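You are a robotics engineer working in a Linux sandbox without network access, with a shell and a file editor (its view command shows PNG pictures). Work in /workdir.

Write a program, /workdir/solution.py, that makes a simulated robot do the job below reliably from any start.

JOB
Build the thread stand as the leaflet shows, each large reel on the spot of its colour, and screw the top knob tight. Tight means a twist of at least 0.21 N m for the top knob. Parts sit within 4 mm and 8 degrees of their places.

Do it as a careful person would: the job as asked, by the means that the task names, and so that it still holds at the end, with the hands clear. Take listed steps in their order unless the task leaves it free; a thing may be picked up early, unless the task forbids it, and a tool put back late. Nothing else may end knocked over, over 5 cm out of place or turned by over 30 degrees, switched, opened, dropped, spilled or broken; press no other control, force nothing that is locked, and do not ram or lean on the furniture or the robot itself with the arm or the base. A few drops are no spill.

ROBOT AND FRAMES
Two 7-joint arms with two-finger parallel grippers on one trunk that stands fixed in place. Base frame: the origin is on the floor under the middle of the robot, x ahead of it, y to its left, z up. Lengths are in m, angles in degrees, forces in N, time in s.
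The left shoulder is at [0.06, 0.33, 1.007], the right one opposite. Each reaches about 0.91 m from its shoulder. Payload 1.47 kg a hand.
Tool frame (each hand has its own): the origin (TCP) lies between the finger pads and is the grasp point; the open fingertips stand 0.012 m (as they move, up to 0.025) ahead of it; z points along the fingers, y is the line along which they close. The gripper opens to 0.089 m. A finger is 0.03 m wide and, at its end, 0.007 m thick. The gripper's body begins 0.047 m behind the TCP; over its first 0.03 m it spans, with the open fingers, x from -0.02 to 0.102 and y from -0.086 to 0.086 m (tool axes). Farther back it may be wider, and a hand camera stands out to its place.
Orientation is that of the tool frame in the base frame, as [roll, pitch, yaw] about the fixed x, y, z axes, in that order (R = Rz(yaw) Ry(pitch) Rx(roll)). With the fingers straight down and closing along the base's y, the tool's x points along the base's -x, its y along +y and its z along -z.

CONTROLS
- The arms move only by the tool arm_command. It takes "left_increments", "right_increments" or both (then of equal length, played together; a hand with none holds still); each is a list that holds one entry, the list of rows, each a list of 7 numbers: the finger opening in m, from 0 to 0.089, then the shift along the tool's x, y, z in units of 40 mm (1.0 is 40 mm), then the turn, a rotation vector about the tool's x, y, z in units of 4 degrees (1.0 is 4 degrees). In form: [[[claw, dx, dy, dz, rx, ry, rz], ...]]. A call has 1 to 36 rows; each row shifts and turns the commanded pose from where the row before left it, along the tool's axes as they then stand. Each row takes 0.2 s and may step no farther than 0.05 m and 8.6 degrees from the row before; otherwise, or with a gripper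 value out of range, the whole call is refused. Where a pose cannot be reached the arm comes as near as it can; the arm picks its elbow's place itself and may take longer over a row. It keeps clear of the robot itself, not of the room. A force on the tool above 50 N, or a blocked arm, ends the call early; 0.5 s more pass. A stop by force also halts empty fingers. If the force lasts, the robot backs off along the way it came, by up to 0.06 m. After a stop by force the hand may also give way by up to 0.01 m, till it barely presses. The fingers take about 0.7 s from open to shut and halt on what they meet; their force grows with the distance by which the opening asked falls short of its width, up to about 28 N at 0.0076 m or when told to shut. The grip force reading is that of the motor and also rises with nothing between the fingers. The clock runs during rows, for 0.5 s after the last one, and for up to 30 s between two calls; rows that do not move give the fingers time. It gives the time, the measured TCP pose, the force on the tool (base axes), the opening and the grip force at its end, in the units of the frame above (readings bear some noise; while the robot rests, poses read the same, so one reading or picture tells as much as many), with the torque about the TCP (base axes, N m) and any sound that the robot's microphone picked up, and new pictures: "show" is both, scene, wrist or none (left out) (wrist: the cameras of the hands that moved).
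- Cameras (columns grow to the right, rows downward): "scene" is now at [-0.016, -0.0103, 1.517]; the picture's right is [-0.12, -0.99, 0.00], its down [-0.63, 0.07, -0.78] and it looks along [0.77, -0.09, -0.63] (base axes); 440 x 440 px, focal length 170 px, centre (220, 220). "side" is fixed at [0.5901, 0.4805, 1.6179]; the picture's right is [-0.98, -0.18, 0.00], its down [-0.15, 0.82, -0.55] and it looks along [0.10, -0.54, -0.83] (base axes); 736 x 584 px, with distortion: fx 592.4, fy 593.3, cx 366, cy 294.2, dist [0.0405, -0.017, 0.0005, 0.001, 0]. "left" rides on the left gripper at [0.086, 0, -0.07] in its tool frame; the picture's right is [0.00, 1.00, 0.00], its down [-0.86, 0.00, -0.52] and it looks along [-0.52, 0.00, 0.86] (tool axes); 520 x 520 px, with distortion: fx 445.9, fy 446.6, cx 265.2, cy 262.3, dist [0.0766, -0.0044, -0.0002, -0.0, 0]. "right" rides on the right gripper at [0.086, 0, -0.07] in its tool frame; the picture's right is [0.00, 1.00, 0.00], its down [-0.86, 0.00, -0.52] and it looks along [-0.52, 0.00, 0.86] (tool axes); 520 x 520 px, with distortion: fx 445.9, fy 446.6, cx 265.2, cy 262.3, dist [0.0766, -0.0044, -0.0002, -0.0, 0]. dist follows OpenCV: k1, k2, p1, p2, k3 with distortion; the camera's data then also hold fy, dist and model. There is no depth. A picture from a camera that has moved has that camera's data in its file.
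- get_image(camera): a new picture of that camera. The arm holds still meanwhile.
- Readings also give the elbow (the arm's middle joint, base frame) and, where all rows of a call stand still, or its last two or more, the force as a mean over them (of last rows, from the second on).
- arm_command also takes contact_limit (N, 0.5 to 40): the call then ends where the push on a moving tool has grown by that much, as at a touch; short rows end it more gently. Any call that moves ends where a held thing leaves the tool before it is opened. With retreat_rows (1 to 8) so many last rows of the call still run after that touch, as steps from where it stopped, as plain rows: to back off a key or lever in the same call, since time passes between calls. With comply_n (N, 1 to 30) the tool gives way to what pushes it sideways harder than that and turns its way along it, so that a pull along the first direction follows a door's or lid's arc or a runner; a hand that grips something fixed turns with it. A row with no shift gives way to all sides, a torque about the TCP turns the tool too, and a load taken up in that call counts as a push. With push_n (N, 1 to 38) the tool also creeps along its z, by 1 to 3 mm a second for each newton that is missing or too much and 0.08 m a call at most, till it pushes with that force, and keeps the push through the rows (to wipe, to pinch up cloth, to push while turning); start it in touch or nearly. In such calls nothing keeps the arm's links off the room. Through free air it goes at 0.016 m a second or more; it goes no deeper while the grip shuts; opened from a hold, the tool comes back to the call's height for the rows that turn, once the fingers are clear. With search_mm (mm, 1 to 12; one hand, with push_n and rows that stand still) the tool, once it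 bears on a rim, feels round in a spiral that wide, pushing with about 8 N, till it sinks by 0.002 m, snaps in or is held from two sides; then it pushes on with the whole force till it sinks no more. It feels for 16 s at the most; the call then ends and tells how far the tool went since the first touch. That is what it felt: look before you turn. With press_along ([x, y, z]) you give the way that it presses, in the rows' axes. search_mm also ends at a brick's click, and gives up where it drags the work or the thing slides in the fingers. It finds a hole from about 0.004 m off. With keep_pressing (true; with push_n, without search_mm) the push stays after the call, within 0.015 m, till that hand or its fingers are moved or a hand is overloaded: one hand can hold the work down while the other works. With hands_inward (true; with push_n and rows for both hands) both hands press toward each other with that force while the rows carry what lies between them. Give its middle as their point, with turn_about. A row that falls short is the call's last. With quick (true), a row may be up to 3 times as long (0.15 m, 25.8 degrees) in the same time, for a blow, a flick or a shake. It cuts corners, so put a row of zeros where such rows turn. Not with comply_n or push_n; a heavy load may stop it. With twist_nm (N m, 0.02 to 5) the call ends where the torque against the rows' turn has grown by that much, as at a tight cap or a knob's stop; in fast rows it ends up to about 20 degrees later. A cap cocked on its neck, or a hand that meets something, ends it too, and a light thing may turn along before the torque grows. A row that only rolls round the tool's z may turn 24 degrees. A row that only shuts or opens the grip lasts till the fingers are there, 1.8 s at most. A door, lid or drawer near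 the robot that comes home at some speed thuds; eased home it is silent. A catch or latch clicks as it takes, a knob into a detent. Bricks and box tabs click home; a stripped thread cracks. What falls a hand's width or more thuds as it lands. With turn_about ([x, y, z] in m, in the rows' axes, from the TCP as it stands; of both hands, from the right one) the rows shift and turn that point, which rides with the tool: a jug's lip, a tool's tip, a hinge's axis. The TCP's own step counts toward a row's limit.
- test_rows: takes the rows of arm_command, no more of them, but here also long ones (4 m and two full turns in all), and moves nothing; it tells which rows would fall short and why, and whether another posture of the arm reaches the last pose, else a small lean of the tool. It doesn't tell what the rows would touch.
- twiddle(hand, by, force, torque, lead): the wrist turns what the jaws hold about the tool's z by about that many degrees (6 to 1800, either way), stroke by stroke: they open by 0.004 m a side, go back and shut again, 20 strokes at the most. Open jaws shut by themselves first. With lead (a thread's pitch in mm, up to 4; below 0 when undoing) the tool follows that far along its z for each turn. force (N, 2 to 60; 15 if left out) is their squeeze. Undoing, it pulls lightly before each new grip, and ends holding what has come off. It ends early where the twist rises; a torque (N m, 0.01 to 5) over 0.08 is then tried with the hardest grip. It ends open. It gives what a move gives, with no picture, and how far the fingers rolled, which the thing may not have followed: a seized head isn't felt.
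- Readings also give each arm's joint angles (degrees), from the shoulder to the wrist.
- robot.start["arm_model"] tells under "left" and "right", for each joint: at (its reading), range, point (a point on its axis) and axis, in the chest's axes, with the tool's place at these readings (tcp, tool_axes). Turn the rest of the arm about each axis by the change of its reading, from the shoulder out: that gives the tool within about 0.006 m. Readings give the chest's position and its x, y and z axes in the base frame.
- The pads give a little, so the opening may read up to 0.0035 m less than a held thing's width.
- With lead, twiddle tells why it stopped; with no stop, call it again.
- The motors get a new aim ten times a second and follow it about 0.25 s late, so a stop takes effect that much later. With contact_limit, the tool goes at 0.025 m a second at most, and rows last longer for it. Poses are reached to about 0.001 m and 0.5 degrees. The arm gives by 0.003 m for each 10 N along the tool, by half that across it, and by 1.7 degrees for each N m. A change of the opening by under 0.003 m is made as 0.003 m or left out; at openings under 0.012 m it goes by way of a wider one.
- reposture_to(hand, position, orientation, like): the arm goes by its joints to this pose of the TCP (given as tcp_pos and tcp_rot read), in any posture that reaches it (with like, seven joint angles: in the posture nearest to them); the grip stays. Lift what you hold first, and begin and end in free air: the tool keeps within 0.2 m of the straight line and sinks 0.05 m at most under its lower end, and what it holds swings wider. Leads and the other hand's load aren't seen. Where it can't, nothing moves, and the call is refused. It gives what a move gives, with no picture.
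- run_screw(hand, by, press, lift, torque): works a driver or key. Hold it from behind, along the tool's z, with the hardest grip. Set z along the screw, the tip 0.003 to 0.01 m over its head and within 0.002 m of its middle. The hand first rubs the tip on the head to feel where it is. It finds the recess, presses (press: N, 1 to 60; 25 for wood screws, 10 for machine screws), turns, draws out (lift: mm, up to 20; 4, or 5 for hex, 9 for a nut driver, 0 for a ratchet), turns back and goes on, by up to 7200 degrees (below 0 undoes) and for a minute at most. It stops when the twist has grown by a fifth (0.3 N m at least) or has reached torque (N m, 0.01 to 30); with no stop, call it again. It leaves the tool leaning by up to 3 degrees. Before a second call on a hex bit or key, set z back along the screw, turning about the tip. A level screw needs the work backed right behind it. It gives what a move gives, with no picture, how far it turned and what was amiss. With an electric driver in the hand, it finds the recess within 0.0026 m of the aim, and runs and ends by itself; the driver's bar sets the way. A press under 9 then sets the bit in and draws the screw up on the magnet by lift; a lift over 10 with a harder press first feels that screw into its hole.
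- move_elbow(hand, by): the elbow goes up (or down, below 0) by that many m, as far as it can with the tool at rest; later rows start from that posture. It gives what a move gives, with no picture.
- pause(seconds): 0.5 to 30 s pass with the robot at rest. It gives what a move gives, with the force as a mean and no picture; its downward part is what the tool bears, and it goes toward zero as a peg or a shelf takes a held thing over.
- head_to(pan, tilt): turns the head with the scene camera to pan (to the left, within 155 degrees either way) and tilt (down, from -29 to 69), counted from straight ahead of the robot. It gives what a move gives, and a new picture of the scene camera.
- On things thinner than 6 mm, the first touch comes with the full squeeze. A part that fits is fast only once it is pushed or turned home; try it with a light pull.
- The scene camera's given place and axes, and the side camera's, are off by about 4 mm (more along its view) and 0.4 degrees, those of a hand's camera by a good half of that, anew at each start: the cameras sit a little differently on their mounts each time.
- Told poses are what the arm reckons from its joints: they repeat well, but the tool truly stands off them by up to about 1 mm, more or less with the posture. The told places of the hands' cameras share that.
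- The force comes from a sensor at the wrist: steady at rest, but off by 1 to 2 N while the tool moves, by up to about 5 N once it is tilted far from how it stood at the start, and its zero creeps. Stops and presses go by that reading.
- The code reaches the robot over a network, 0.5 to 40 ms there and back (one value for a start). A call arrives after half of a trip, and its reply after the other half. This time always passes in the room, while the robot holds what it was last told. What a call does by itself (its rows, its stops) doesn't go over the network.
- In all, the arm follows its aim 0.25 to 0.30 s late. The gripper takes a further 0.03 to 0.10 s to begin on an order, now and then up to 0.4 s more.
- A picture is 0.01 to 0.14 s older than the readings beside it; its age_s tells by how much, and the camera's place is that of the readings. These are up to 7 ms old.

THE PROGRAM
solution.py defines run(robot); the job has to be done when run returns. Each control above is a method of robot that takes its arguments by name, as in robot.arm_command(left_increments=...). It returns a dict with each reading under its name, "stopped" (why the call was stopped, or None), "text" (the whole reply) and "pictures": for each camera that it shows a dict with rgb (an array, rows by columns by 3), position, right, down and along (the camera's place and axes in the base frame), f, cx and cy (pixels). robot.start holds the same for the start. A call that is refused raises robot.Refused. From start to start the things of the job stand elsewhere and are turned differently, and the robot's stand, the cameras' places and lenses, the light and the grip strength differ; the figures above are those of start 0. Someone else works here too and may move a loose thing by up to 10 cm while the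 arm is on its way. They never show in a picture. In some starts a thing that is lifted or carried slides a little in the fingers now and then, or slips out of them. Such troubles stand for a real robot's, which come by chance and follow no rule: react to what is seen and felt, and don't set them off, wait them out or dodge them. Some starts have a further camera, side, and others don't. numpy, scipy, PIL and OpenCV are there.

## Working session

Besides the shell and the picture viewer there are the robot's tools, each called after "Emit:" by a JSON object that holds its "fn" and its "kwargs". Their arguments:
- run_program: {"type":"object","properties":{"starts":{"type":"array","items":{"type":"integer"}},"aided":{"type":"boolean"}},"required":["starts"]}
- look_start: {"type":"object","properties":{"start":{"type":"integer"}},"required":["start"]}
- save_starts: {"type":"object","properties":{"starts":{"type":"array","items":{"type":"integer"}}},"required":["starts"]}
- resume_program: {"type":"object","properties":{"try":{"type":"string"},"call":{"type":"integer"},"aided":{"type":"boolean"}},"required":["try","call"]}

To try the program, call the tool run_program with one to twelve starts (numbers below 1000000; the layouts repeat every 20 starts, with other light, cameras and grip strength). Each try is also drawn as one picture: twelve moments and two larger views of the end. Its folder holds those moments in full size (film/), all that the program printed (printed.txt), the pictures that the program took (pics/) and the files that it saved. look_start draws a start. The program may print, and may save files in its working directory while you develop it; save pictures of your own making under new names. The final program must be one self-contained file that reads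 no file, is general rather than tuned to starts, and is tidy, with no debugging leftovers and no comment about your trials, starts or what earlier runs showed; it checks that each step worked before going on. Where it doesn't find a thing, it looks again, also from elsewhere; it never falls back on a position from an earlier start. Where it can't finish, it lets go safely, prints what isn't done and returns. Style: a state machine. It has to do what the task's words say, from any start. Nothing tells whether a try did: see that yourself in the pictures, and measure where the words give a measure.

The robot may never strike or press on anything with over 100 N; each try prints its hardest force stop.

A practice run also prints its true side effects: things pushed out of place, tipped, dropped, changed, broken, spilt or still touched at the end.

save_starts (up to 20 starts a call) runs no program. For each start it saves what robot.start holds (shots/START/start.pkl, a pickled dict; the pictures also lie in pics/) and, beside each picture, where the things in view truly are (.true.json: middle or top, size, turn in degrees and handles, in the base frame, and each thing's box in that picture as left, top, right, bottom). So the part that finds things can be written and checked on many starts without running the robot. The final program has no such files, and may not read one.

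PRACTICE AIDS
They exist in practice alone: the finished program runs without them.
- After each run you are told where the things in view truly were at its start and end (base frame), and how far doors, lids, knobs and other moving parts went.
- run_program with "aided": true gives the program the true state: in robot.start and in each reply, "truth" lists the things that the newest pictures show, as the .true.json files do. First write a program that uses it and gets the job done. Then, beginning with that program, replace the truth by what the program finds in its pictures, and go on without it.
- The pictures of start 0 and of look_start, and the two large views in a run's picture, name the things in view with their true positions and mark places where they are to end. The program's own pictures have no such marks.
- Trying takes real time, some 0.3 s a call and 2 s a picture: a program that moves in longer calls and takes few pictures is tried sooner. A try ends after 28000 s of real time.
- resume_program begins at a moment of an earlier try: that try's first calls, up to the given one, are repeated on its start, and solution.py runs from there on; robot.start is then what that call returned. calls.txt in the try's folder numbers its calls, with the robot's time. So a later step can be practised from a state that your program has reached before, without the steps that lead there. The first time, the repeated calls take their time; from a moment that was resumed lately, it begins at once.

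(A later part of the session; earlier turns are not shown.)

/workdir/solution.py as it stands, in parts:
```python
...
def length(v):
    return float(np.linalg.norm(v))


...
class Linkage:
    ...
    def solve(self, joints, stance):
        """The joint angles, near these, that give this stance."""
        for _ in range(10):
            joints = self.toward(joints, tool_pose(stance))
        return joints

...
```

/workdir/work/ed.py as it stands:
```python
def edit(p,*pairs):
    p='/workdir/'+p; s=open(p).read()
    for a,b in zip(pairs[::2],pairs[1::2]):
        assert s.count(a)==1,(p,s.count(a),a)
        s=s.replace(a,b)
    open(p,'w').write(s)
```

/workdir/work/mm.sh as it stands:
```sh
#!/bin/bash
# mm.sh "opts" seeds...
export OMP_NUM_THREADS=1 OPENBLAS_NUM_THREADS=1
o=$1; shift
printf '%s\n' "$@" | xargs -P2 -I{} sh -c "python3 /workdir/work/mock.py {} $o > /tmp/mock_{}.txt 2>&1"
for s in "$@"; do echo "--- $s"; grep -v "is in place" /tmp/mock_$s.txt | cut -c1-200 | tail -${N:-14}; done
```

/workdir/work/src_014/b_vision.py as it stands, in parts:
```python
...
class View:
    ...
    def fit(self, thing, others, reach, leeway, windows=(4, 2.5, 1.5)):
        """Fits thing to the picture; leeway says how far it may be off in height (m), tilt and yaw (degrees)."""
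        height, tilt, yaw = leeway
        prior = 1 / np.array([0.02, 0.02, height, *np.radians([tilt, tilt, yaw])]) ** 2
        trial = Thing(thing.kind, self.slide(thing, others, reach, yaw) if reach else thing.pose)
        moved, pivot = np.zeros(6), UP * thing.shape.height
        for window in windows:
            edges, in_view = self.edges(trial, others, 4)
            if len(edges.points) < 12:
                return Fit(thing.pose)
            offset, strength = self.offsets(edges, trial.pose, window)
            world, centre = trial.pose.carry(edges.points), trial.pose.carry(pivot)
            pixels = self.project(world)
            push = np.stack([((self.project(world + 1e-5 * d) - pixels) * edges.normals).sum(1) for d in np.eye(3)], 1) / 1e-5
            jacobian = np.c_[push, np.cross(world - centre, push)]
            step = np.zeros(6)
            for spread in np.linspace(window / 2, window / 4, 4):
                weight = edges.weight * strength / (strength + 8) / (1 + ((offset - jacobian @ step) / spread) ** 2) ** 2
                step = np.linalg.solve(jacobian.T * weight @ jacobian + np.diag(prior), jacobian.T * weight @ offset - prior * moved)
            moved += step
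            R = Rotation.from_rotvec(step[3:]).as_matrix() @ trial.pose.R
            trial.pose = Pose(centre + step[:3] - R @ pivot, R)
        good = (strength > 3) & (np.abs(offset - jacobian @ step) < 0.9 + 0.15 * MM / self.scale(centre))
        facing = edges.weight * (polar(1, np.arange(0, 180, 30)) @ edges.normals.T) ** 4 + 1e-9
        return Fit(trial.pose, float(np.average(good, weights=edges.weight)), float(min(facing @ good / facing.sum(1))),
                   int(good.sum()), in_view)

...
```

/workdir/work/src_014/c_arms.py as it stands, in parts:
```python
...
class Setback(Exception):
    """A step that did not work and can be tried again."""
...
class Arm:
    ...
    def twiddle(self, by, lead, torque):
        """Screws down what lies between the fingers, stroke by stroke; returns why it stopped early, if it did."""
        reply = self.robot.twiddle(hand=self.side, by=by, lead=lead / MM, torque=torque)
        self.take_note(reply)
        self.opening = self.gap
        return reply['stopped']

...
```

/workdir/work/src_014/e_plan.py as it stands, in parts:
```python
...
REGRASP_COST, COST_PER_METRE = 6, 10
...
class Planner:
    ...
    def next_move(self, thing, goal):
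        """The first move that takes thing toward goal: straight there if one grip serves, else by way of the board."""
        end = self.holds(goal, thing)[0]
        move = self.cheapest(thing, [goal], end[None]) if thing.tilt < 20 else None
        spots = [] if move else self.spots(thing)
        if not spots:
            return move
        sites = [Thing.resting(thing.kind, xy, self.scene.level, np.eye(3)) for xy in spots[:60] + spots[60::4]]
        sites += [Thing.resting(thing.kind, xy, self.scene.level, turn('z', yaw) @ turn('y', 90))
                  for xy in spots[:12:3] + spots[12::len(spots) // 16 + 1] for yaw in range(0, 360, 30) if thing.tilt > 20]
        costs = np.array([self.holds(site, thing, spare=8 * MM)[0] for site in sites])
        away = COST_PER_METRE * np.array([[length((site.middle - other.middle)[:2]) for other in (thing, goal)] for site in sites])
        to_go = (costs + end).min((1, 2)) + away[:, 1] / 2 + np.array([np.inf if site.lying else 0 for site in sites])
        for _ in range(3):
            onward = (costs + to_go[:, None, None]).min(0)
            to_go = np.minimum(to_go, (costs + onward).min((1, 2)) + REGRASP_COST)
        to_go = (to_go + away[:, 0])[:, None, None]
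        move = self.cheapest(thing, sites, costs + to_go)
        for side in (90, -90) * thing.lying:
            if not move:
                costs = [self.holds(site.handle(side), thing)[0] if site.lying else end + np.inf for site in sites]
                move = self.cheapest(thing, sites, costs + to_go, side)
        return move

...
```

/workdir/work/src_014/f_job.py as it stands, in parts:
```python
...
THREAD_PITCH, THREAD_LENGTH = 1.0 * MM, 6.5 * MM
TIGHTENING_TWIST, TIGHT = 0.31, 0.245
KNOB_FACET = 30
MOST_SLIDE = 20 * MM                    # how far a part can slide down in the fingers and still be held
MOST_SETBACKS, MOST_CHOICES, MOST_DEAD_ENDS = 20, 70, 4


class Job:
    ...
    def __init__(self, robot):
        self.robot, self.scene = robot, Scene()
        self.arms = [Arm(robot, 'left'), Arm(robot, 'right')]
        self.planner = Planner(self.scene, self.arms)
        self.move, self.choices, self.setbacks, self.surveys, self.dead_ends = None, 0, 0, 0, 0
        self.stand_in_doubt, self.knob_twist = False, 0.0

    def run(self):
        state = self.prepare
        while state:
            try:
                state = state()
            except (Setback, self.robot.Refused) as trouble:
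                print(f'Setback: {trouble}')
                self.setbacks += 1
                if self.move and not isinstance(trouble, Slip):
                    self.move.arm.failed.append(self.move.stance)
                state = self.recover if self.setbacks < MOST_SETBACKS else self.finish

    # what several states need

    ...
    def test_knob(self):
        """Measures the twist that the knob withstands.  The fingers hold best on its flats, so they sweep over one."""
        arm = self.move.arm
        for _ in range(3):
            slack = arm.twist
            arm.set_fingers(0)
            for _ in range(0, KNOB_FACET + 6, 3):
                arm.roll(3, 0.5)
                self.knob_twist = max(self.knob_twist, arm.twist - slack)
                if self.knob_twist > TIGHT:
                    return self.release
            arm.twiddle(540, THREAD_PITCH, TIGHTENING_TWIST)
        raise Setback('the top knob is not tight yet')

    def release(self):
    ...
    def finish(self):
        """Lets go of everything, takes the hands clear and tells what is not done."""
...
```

```bash
cd /workdir; python - <<'EOF'
import sys; sys.path.insert(0,'work')
from ed import edit
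edit('src/f_job.py',
"TIGHTENING_TWIST, TIGHT = 0.31, 0.245\n",
"TIGHTENING_TWIST, AMPLE_TWIST, TIGHT = 0.31, 0.245, 0.22    # N m; the job asks for 0.21\n",
"MOST_SETBACKS, MOST_CHOICES, MOST_DEAD_ENDS = 20, 70, 4\n",
"MOST_SETBACKS, MOST_CHOICES, MOST_DEAD_ENDS, MOST_TIGHTENINGS = 20, 70, 4, 3\n",
'''        self.move, self.choices, self.setbacks, self.surveys, self.dead_ends = None, 0, 0, 0, 0
        self.stand_in_doubt, self.knob_twist = False, 0.0
''','''        self.move, self.stand_in_doubt, self.knob_twist = None, False, 0.0
        self.choices = self.setbacks = self.surveys = self.dead_ends = self.tightenings = 0
''',
'''        while state:
            try:
                state = state()
            except (Setback, self.robot.Refused) as trouble:
''','''        while state != self.finish:
            try:
                state = state()
            except (Setback, self.robot.Refused, np.linalg.LinAlgError) as trouble:
''',
'''                state = self.recover if self.setbacks < MOST_SETBACKS else self.finish
''','''                state = self.recover if self.setbacks < MOST_SETBACKS else self.finish
        self.finish()
''',
'''                if self.knob_twist > TIGHT:
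                    return self.release
            arm.twiddle(540, THREAD_PITCH, TIGHTENING_TWIST)
        raise Setback('the top knob is not tight yet')
''','''                if self.knob_twist > AMPLE_TWIST:
                    return self.release
            arm.twiddle(540, THREAD_PITCH, TIGHTENING_TWIST)
        self.tightenings += 1
        if self.knob_twist > TIGHT:
            return self.release
        if self.tightenings == MOST_TIGHTENINGS:
            return self.finish
        raise Setback('the top knob is not tight yet')
''')
EOF
cat build.sh; sed -n 1,92p src/a_shapes.py; cat work/devwrap.py | head -110
```

```text
#!/bin/bash
# build.sh        -> final solution.py
# build.sh dev    -> solution.py with the logging wrapper (work/devwrap.py) appended
cd /workdir
cat src/*.py > solution.py
if [ -n "$1" ]; then cat work/devwrap.py >> solution.py; fi
if [ -n "$2" ]; then cat "$2" >> solution.py; fi
python3 -m py_compile solution.py && wc -l solution.py
"""Builds the thread stand of the leaflet with two arms.

The hand cameras find each part by fitting its known shape to the edges in a picture.  A planner picks
the arm, the grasp and a low route for it.  Above its peg or the post, the part in the fingers and its
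target are measured in one picture, and the part is lowered by touch.  A state machine takes the
leaflet's steps in their order, checks each, and fetches again what was moved or has slipped.
"""
import itertools
from dataclasses import dataclass, field

import cv2
import numpy as np
from scipy.spatial.transform import Rotation

MM = 1e-3
UP = np.array([0.0, 0.0, 1.0])


# ---------------------------------------------------------------- geometry

def turn(axis, degrees):
    """Rotation matrix about the x, y or z axis."""
    c, s = np.cos(np.radians(degrees)), np.sin(np.radians(degrees))
    return np.array({'x': [[1, 0, 0], [0, c, -s], [0, s, c]],
                     'y': [[c, 0, s], [0, 1, 0], [-s, 0, c]],
                     'z': [[c, -s, 0], [s, c, 0], [0, 0, 1]]}[axis], float)


def unit(v):
    v = np.asarray(v, float)
    return v / np.maximum(np.linalg.norm(v, axis=-1, keepdims=True), 1e-12)


def length(v):
    return float(np.linalg.norm(v))


def polar(radius, degrees):
    a = np.radians(degrees)
    return np.stack([radius * np.cos(a), radius * np.sin(a)], -1)


def bearing(v):
    return float(np.degrees(np.arctan2(v[1], v[0])))


def wrap(degrees, period=360.0):
    return (degrees + period / 2) % period - period / 2


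def angle_between(a, b):
    return float(np.degrees(np.arccos(np.clip(unit(a) @ unit(b), -1, 1))))


def swing(a, b):
    """The least rotation that takes direction a to direction b."""
    return Rotation.from_rotvec(unit(np.cross(a, b)) * angle_between(a, b), degrees=True).as_matrix()


@dataclass
class Pose:
    p: np.ndarray
    R: np.ndarray = field(default_factory=lambda: np.eye(3))

    def __matmul__(self, other):
        return Pose(self.p + self.R @ other.p, self.R @ other.R)

    def inverse(self):
        return Pose(-self.R.T @ self.p, self.R.T)

    def carry(self, points):
        return np.asarray(points, float) @ self.R.T + self.p

    def shifted(self, by):
        return Pose(self.p + by, self.R)

    @property
    def axis(self):
        return self.R[:, 2]

    @property
    def yaw(self):
        return bearing(self.R[:, 0])


# ---------------------------------------------------------------- the kit

COLOURS = {
    'felt': (95, 103, 122), 'white': (250, 243, 225), 'walnut': (110, 65, 35), 'wood': (220, 165, 110),
    'post': (185, 125, 75), 'birch': (240, 210, 160), 'steel': (235, 235, 235), 'brass': (240, 195, 85),
    'bronze': (135, 95, 35), 'velvet': (160, 40, 42), 'cream': (245, 235, 212), 'finger': (45, 42, 38),
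    'red': (225, 78, 72), 'yellow': (238, 208, 75), 'green': (92, 165, 80), 'blue': (92, 118, 200),


# ================= DEV WRAPPER =================
import pickle, time, traceback, os
SAVE = True
LIMIT = 1600


def desc(t):
    return '%s(%.1f,%.1f,%.1f;t%.1f y%.0f)' % (t.kind, t.pose.p[0] * 1e3, t.pose.p[1] * 1e3, t.pose.p[2] * 1e3, t.tilt, t.pose.yaw if t.tilt < 45 else bearing(t.pose.axis))


class Logged:
    def __init__(self, robot):
        self._r, self.start, self.Refused = robot, robot.start, robot.Refused
        self.f = open('log.txt', 'w'); self.n = 0; self.t = robot.start['t']; self.job = None; self.state = ''; self.cpu = time.process_time()

    def log(self, *a):
        print(*a, file=self.f, flush=True)

    def __getattr__(self, name):
        fn = getattr(self._r, name)

        def call(**k):
            cpu = time.process_time() - self.cpu
            if self.t > LIMIT:
                raise RuntimeError('dev abort')
            w = time.time()
            try:
                r = fn(**k)
            except self.Refused as e:
                self.log('   REFUSED', name, str(e)[:300]); raise
            finally:
                self.cpu = time.process_time()
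            self.n += 1
            w = time.time() - w
            if name == 'get_image':
                side = k['camera']
                self.log('   #%d pic %s cpu%.1f' % (self.n, side, cpu))
                if SAVE and self.job:
                    arm = [a for a in self.job.arms if a.side == side][0]
                    pic = dict(r['pictures'][side]); pic['png'] = cv2.imencode('.png', np.asarray(pic.pop('rgb')))[1]
                    pickle.dump({'pic': pic, 'read': {a: b for a, b in arm.reading.items() if a != 'pictures' and a != 'arm_model'},
                                 'side': side, 'mount': np.median(arm.mount_errors or [np.zeros(3)], axis=0), 'state': self.state,
                                 'things': [(t.kind, t.pose.p, t.pose.R, t.seat and t.seat.name, t is arm.held) for t in self.job.scene.things]},
                                open('p%04d_%s.pkl' % (self.n, self.state), 'wb'))
            elif name == 'test_rows':
                if 'fall short' in r['text']:
                    self.log('   #%d test_rows: %s' % (self.n, r['text'][:400]))
            else:
                side = k.get('hand') or ('left' if 'left_increments' in k else 'right')
                rows = k.get(side + '_increments', [[]])[0]
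                opts = {a: b for a, b in k.items() if 'increments' not in a and a not in ('hand', 'press_along', 'position', 'orientation', 'like')}
                self.t = r['t']
                f = lambda key, m=1, d=0: ','.join('%.*f' % (d, x * m) for x in r[side + '_' + key])
                self.log('   #%d t%.0f cpu%.1f w%.0f %s %s n%d %s -> p(%s) r(%s) gap%.1f F(%s) T(%s) J(%s) %s' % (
                    self.n, r['t'], cpu, w, name[:7], side[0], len(rows), opts or '', f('tcp_pos', 1e3, 1), f('tcp_rot', 1, 1), r[side + '_finger_gap'] * 1e3,
                    f('ft_force', 1, 1), f('ft_torque', 1, 2), f('joint angles'), 'STOP ' + r['stopped'] if r['stopped'] else ''))
                extra = [l for l in r['text'].split('\n') if not l.startswith(('t:', 'left_', 'right_', 'chest', 'head', 'stopped')) and l.strip()]
                if extra:
                    self.log('      | ' + ' | '.join(extra)[:500])
            return r
        return call


def instrument(robot, job):
    robot.job = job
    for name in [n for n in STATES if hasattr(job, n)]:
        def wrapped(fn=getattr(job, name), name=name):
            m = job.move
            robot.state = name
            robot.log('== %s t%.0f %s' % (name, robot.t, '' if not m else '%s %s pitch%.0f -> %s %s' % (m.arm.side, desc(m.thing), m.pitch, m.goal.seat.name if m.goal.seat else '', desc(m.goal))))
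            try:
                return fn()
            except Setback as e:
                robot.log('   SETBACK', e); raise
        setattr(job, name, wrapped)
    plain = View.fit

    def fit(self, thing, others, reach, leeway, windows=(4, 2.5, 1.5)):
        r = plain(self, thing, others, reach, leeway, windows)
        if len(windows) == 3 and robot.state not in ('survey', 'find_base') and (thing.kind in ('base', 'stud') or job.move and thing.kind == job.move.thing.kind or r.score < 0.55 or thing.seat):
            robot.log('      fit %s -> %s s%.2f n%d v%.2f' % (desc(thing), desc(Thing('', r.pose)), r.score, r.support, r.in_view))
        return r
    View.fit = fit


STATES = ('prepare find_base find_stand survey examine choose approach grasp draw carry align lower screw release recover inspect finish '
          'rethink shift start_thread tighten test_knob push_home seat_knob regrip').split()


def run(robot):
    robot = Logged(robot)
    job = Job(robot)
    instrument(robot, job)
    try:
        (globals().get('dev_run') or Job.run)(job)
    except Exception:
        robot.log(traceback.format_exc()); print(traceback.format_exc()[-900:])
    robot.log('END t%.0f' % robot.t, [desc(t) for t in job.scene.things])
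    print('END t%.0f calls %d' % (robot.t, robot.n))
```

```bash
cd /workdir; sed -i 's/except (Setback, self.robot.Refused, np.linalg.LinAlgError) as trouble:/except (Setback, self.robot.Refused, ValueError, LookupError) as trouble:/' src/f_job.py; grep -n -i -E "twist|torque|opts|OPT" work/mock.py | cut -c1-220
```

```text
3:seed = int(sys.argv[1]); OPT = dict(a.split('=') for a in sys.argv[2:]); opt = lambda k, d=0: float(OPT.get(k, d))
6:src = ''.join(open(f).read() for f in sorted(glob.glob('/workdir/src/*.py'))) + open('/workdir/work/devwrap.py').read() + (open('/workdir/work/' + OPT['extra']).read() if 'extra' in OPT else '')
11:S.SAVE = bool(opt('save'))
20:        if opt('shuffle'):
50:            r[h + '_finger_gap'] = s.gap[h]; r[h + '_ft_force'] = [0, 0, 0]; r[h + '_ft_torque'] = [0, 0, .33 * (s.threaded and s.gap[h] < .03)]; r[h + '_joint angles'] = list(s.q[h]); r[h + '_elbow'] = [0.2, 0, 1.25]
139:                    s.fate = rng.uniform(0, .4) if rng.random() < opt('slip') and t is not s.base else 9; s.slide = rng.uniform(0, .2) if rng.random() < opt('slide') else 9
149:    def arm_command(s, twist_nm=None, comply_n=None, turn_about=None, contact_limit=None, push_n=None, search_mm=None, press_along=None, show=None, **k):
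154:        if not any(s.held.values()) and len(rows) > 5 and rng.random() < opt('mover'):
155:            t = rng.choice([o for o in s.things if not o.seat and (o is not s.base or opt('movebase'))]); s.shove(t, .1); s.note('moved', desc(t))
190:    def twiddle(s, hand, by, force=15, torque=None, lead=0):
196:        return s.reply('the twist rose', 'the twist rose')
```

```bash
cd /workdir; sed -i "s/\[0, 0, .33 \* (s.threaded/[0, 0, opt('twist', .33) * (s.threaded/" work/mock.py; timeout 280 work/mm.sh "twist=0.23 slip=0.1 mover=0.03" 3 4; timeout 280 work/mm.sh "twist=0.15" 5 6
```

```text
--- 3
MOCK t146 slip black
MOCK t146 dropped black(641.6,109.9,766.7;t90.0 y94)
Setback: the black slipped out of the left hand
The top knob is tight.
The stand is built; its knob takes 0.23 N m.
END t633 calls 415
RESULT seed 3 OK wall 95
--- 4
MOCK t366 moved column(835.2,-332.1,748.7;t0.0 y0)
MOCK t415 slip column
MOCK t415 dropped column(844.7,-226.6,748.7;t0.0 y11)
Setback: the column slipped out of the right hand
MOCK t544 slip small
MOCK t544 dropped small(588.4,-164.7,762.7;t90.0 y-125)
Setback: the small slipped out of the right hand
MOCK t627 slip small
MOCK t627 dropped small(593.6,-333.4,748.7;t0.0 y2)
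Setback: the small slipped out of the right hand
The top knob is tight.
The stand is built; its knob takes 0.23 N m.
END t896 calls 642
RESULT seed 4 OK wall 175
--- 5
Setback: the top knob is not tight yet
MOCK t670 LIMIT right knob [ 39.  43. -27.  61.  18.  80. 160.]
Setback: the top knob is not tight yet
MOCK t736 LIMIT right None [ 41.  45. -33.  57.  23.  84. 201.]
Not done: top knob
END t907 calls 486
RESULT seed 5 OK wall 102
--- 6
Setback: the top knob is not tight yet
Setback: the top knob is not tight yet
MOCK t863 LIMIT right knob [ 39.  44. -27.  60.  19.  80. 160.]
MOCK t899 LIMIT right None [ 40.  45. -31.  55.  22.  85. 186.]
Not done: top knob
END t904 calls 484
RESULT seed 6 OK wall 102
```

```bash
cd /workdir; ./build.sh; rm -rf work/src_015; cp -r src work/src_015
python -m pyflakes solution.py 2>&1 | head; awk 'length>130{print FILENAME": "FNR": "length}' solution.py; grep -n -i -E "open\(|pickle|truth|debug|start[0-9]|trial[s ]|run [0-9]|import " solution.py | grep -v "trial\.\|trial =\|trials\b" | head -20
python - <<'EOF'
import ast,re,collections
s=open('/workdir/solution.py').read(); t=ast.parse(s)
names=collections.Counter(re.findall(r'[A-Za-z_]\w*',s))
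defs=[n.name for n in ast.walk(t) if isinstance(n,(ast.FunctionDef,ast.ClassDef))]
for n in t.body:
    if isinstance(n,ast.Assign):
        defs+=[x.id for tg in n.targets for x in ast.walk(tg) if isinstance(x,ast.Name)]
print([d for d in defs if names[d]<2 and not d.startswith('__')])
EOF
grep -n "#" solution.py | cut -c1-150; grep -c "'felt'" solution.py
```

```text
2034 solution.py
python3.13: No module named pyflakes
solution.py: 560: 133
solution.py: 1387: 131
8:import itertools
9:from dataclasses import dataclass, field
11:import cv2
12:import numpy as np
13:from scipy.spatial.transform import Rotation
[]
19:# ---------------------------------------------------------------- geometry
86:# ---------------------------------------------------------------- the kit
279:REVERSIBLE = [*REELS, 'column']         # the same either way up
351:# ---------------------------------------------------------------- seeing
736:# ---------------------------------------------------------------- the arms
737:# A stance of a hand is (x, y, z, heading, tilt): the fingers close level and point tilt degrees out from
738:# straight down toward the heading, with the camera on that side.
919:        rows = 36 if abs(path[-1][3] - self.stance[3]) < 160 else 20    # less than half a turn in one call
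1002:# ---------------------------------------------------------------- what is where
1211:# ---------------------------------------------------------------- planning
1212:# A pitch is the angle between a held part's axis and the line of the fingers.  At SIGHT_PITCH the camera
1213:# looks straight down the bore.
1219:PLAY = 12 * MM                          # how much wider than a part the fingers open
1220:OVER_BOARD, OVER_PARTS = 12 * MM, 22 * MM   # how high a part is carried
1221:CRUISE, ALOFT = 125 * MM, 280 * MM      # how high over the board an empty hand goes by rows, and by its joints
1584:# ---------------------------------------------------------------- the job
1590:TIGHTENING_TWIST, AMPLE_TWIST, TIGHT = 0.31, 0.245, 0.22    # N m; the job asks for 0.21
1592:MOST_SLIDE = 20 * MM                    # how far a part can slide down in the fingers and still be held
1619:    # what several states need
1709:    # getting ready
1781:    # choosing
1816:    # one move
1982:    # troubles and the end
1
```

```bash
cd /workdir; sed -n '560p;1387p' solution.py; python - <<'EOF'
import sys; sys.path.insert(0,'work')
from ed import edit
edit('src/b_vision.py',
'''                step = np.linalg.solve(jacobian.T * weight @ jacobian + np.diag(prior), jacobian.T * weight @ offset - prior * moved)
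''','''                weighted = jacobian.T * weight
                step = np.linalg.solve(weighted @ jacobian + np.diag(prior), weighted @ offset - prior * moved)
''')
edit('src/e_plan.py',
'''        away = COST_PER_METRE * np.array([[length((site.middle - other.middle)[:2]) for other in (thing, goal)] for site in sites])
''','''        away = COST_PER_METRE * np.array([[length((site.middle - other.middle)[:2]) for other in (thing, goal)]
                                          for site in sites])
''')
EOF
./build.sh; awk 'length>130{print FILENAME": "FNR": "length}' solution.py; rm -rf work/src_015; cp -r src work/src_015; timeout 400 work/mm.sh "slip=0.1 slide=0.2 mover=0.03" 7 8; md5sum solution.py; tail -4 solution.py
```

```text
                step = np.linalg.solve(jacobian.T * weight @ jacobian + np.diag(prior), jacobian.T * weight @ offset - prior * moved)
        away = COST_PER_METRE * np.array([[length((site.middle - other.middle)[:2]) for other in (thing, goal)] for site in sites])
2036 solution.py
--- 7
MOCK t281 slip small
MOCK t281 dropped small(607.9,-213.0,762.7;t90.0 y-95)
Setback: the small slipped out of the right hand
MOCK t312 slid small
MOCK t312 slip small
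MOCK t312 dropped small(617.0,-214.2,762.7;t90.0 y-107)
Setback: the small slipped out of the right hand
MOCK t443 slid cushion
MOCK t488 moved knob(630.0,131.3,748.7;t0.0 y-30)
MOCK t494 moved knob(616.9,217.3,748.7;t0.0 y-30)
The top knob is tight.
The stand is built; its knob takes 0.33 N m.
END t588 calls 444
RESULT seed 7 OK wall 117
--- 8
MOCK t398 slid small
MOCK t398 slip small
MOCK t398 dropped small(604.8,-239.9,762.7;t90.0 y-177)
Setback: the small slipped out of the left hand
MOCK t416 LIMIT right None [-44. -23.  53. 166. -12. -33.  27.]
MOCK t416 FASTJOINT right None 29 [-87. -16. 101. 166.   2. -48.  18.]
MOCK t416 LIMIT right None [-87. -16. 101. 166.   2. -48.  18.]
MOCK t418 FASTJOINT right None 35 [-52. -12.  68. 167.   6. -41.  11.]
MOCK t418 LIMIT right None [-52. -12.  68. 167.   6. -41.  11.]
MOCK t456 slid small
The top knob is tight.
The stand is built; its knob takes 0.33 N m.
END t575 calls 436
RESULT seed 8 OK wall 94
1bf3e662c5fbfe0377591c86a9f112db  solution.py


def run(robot):
    Job(robot).run()
```

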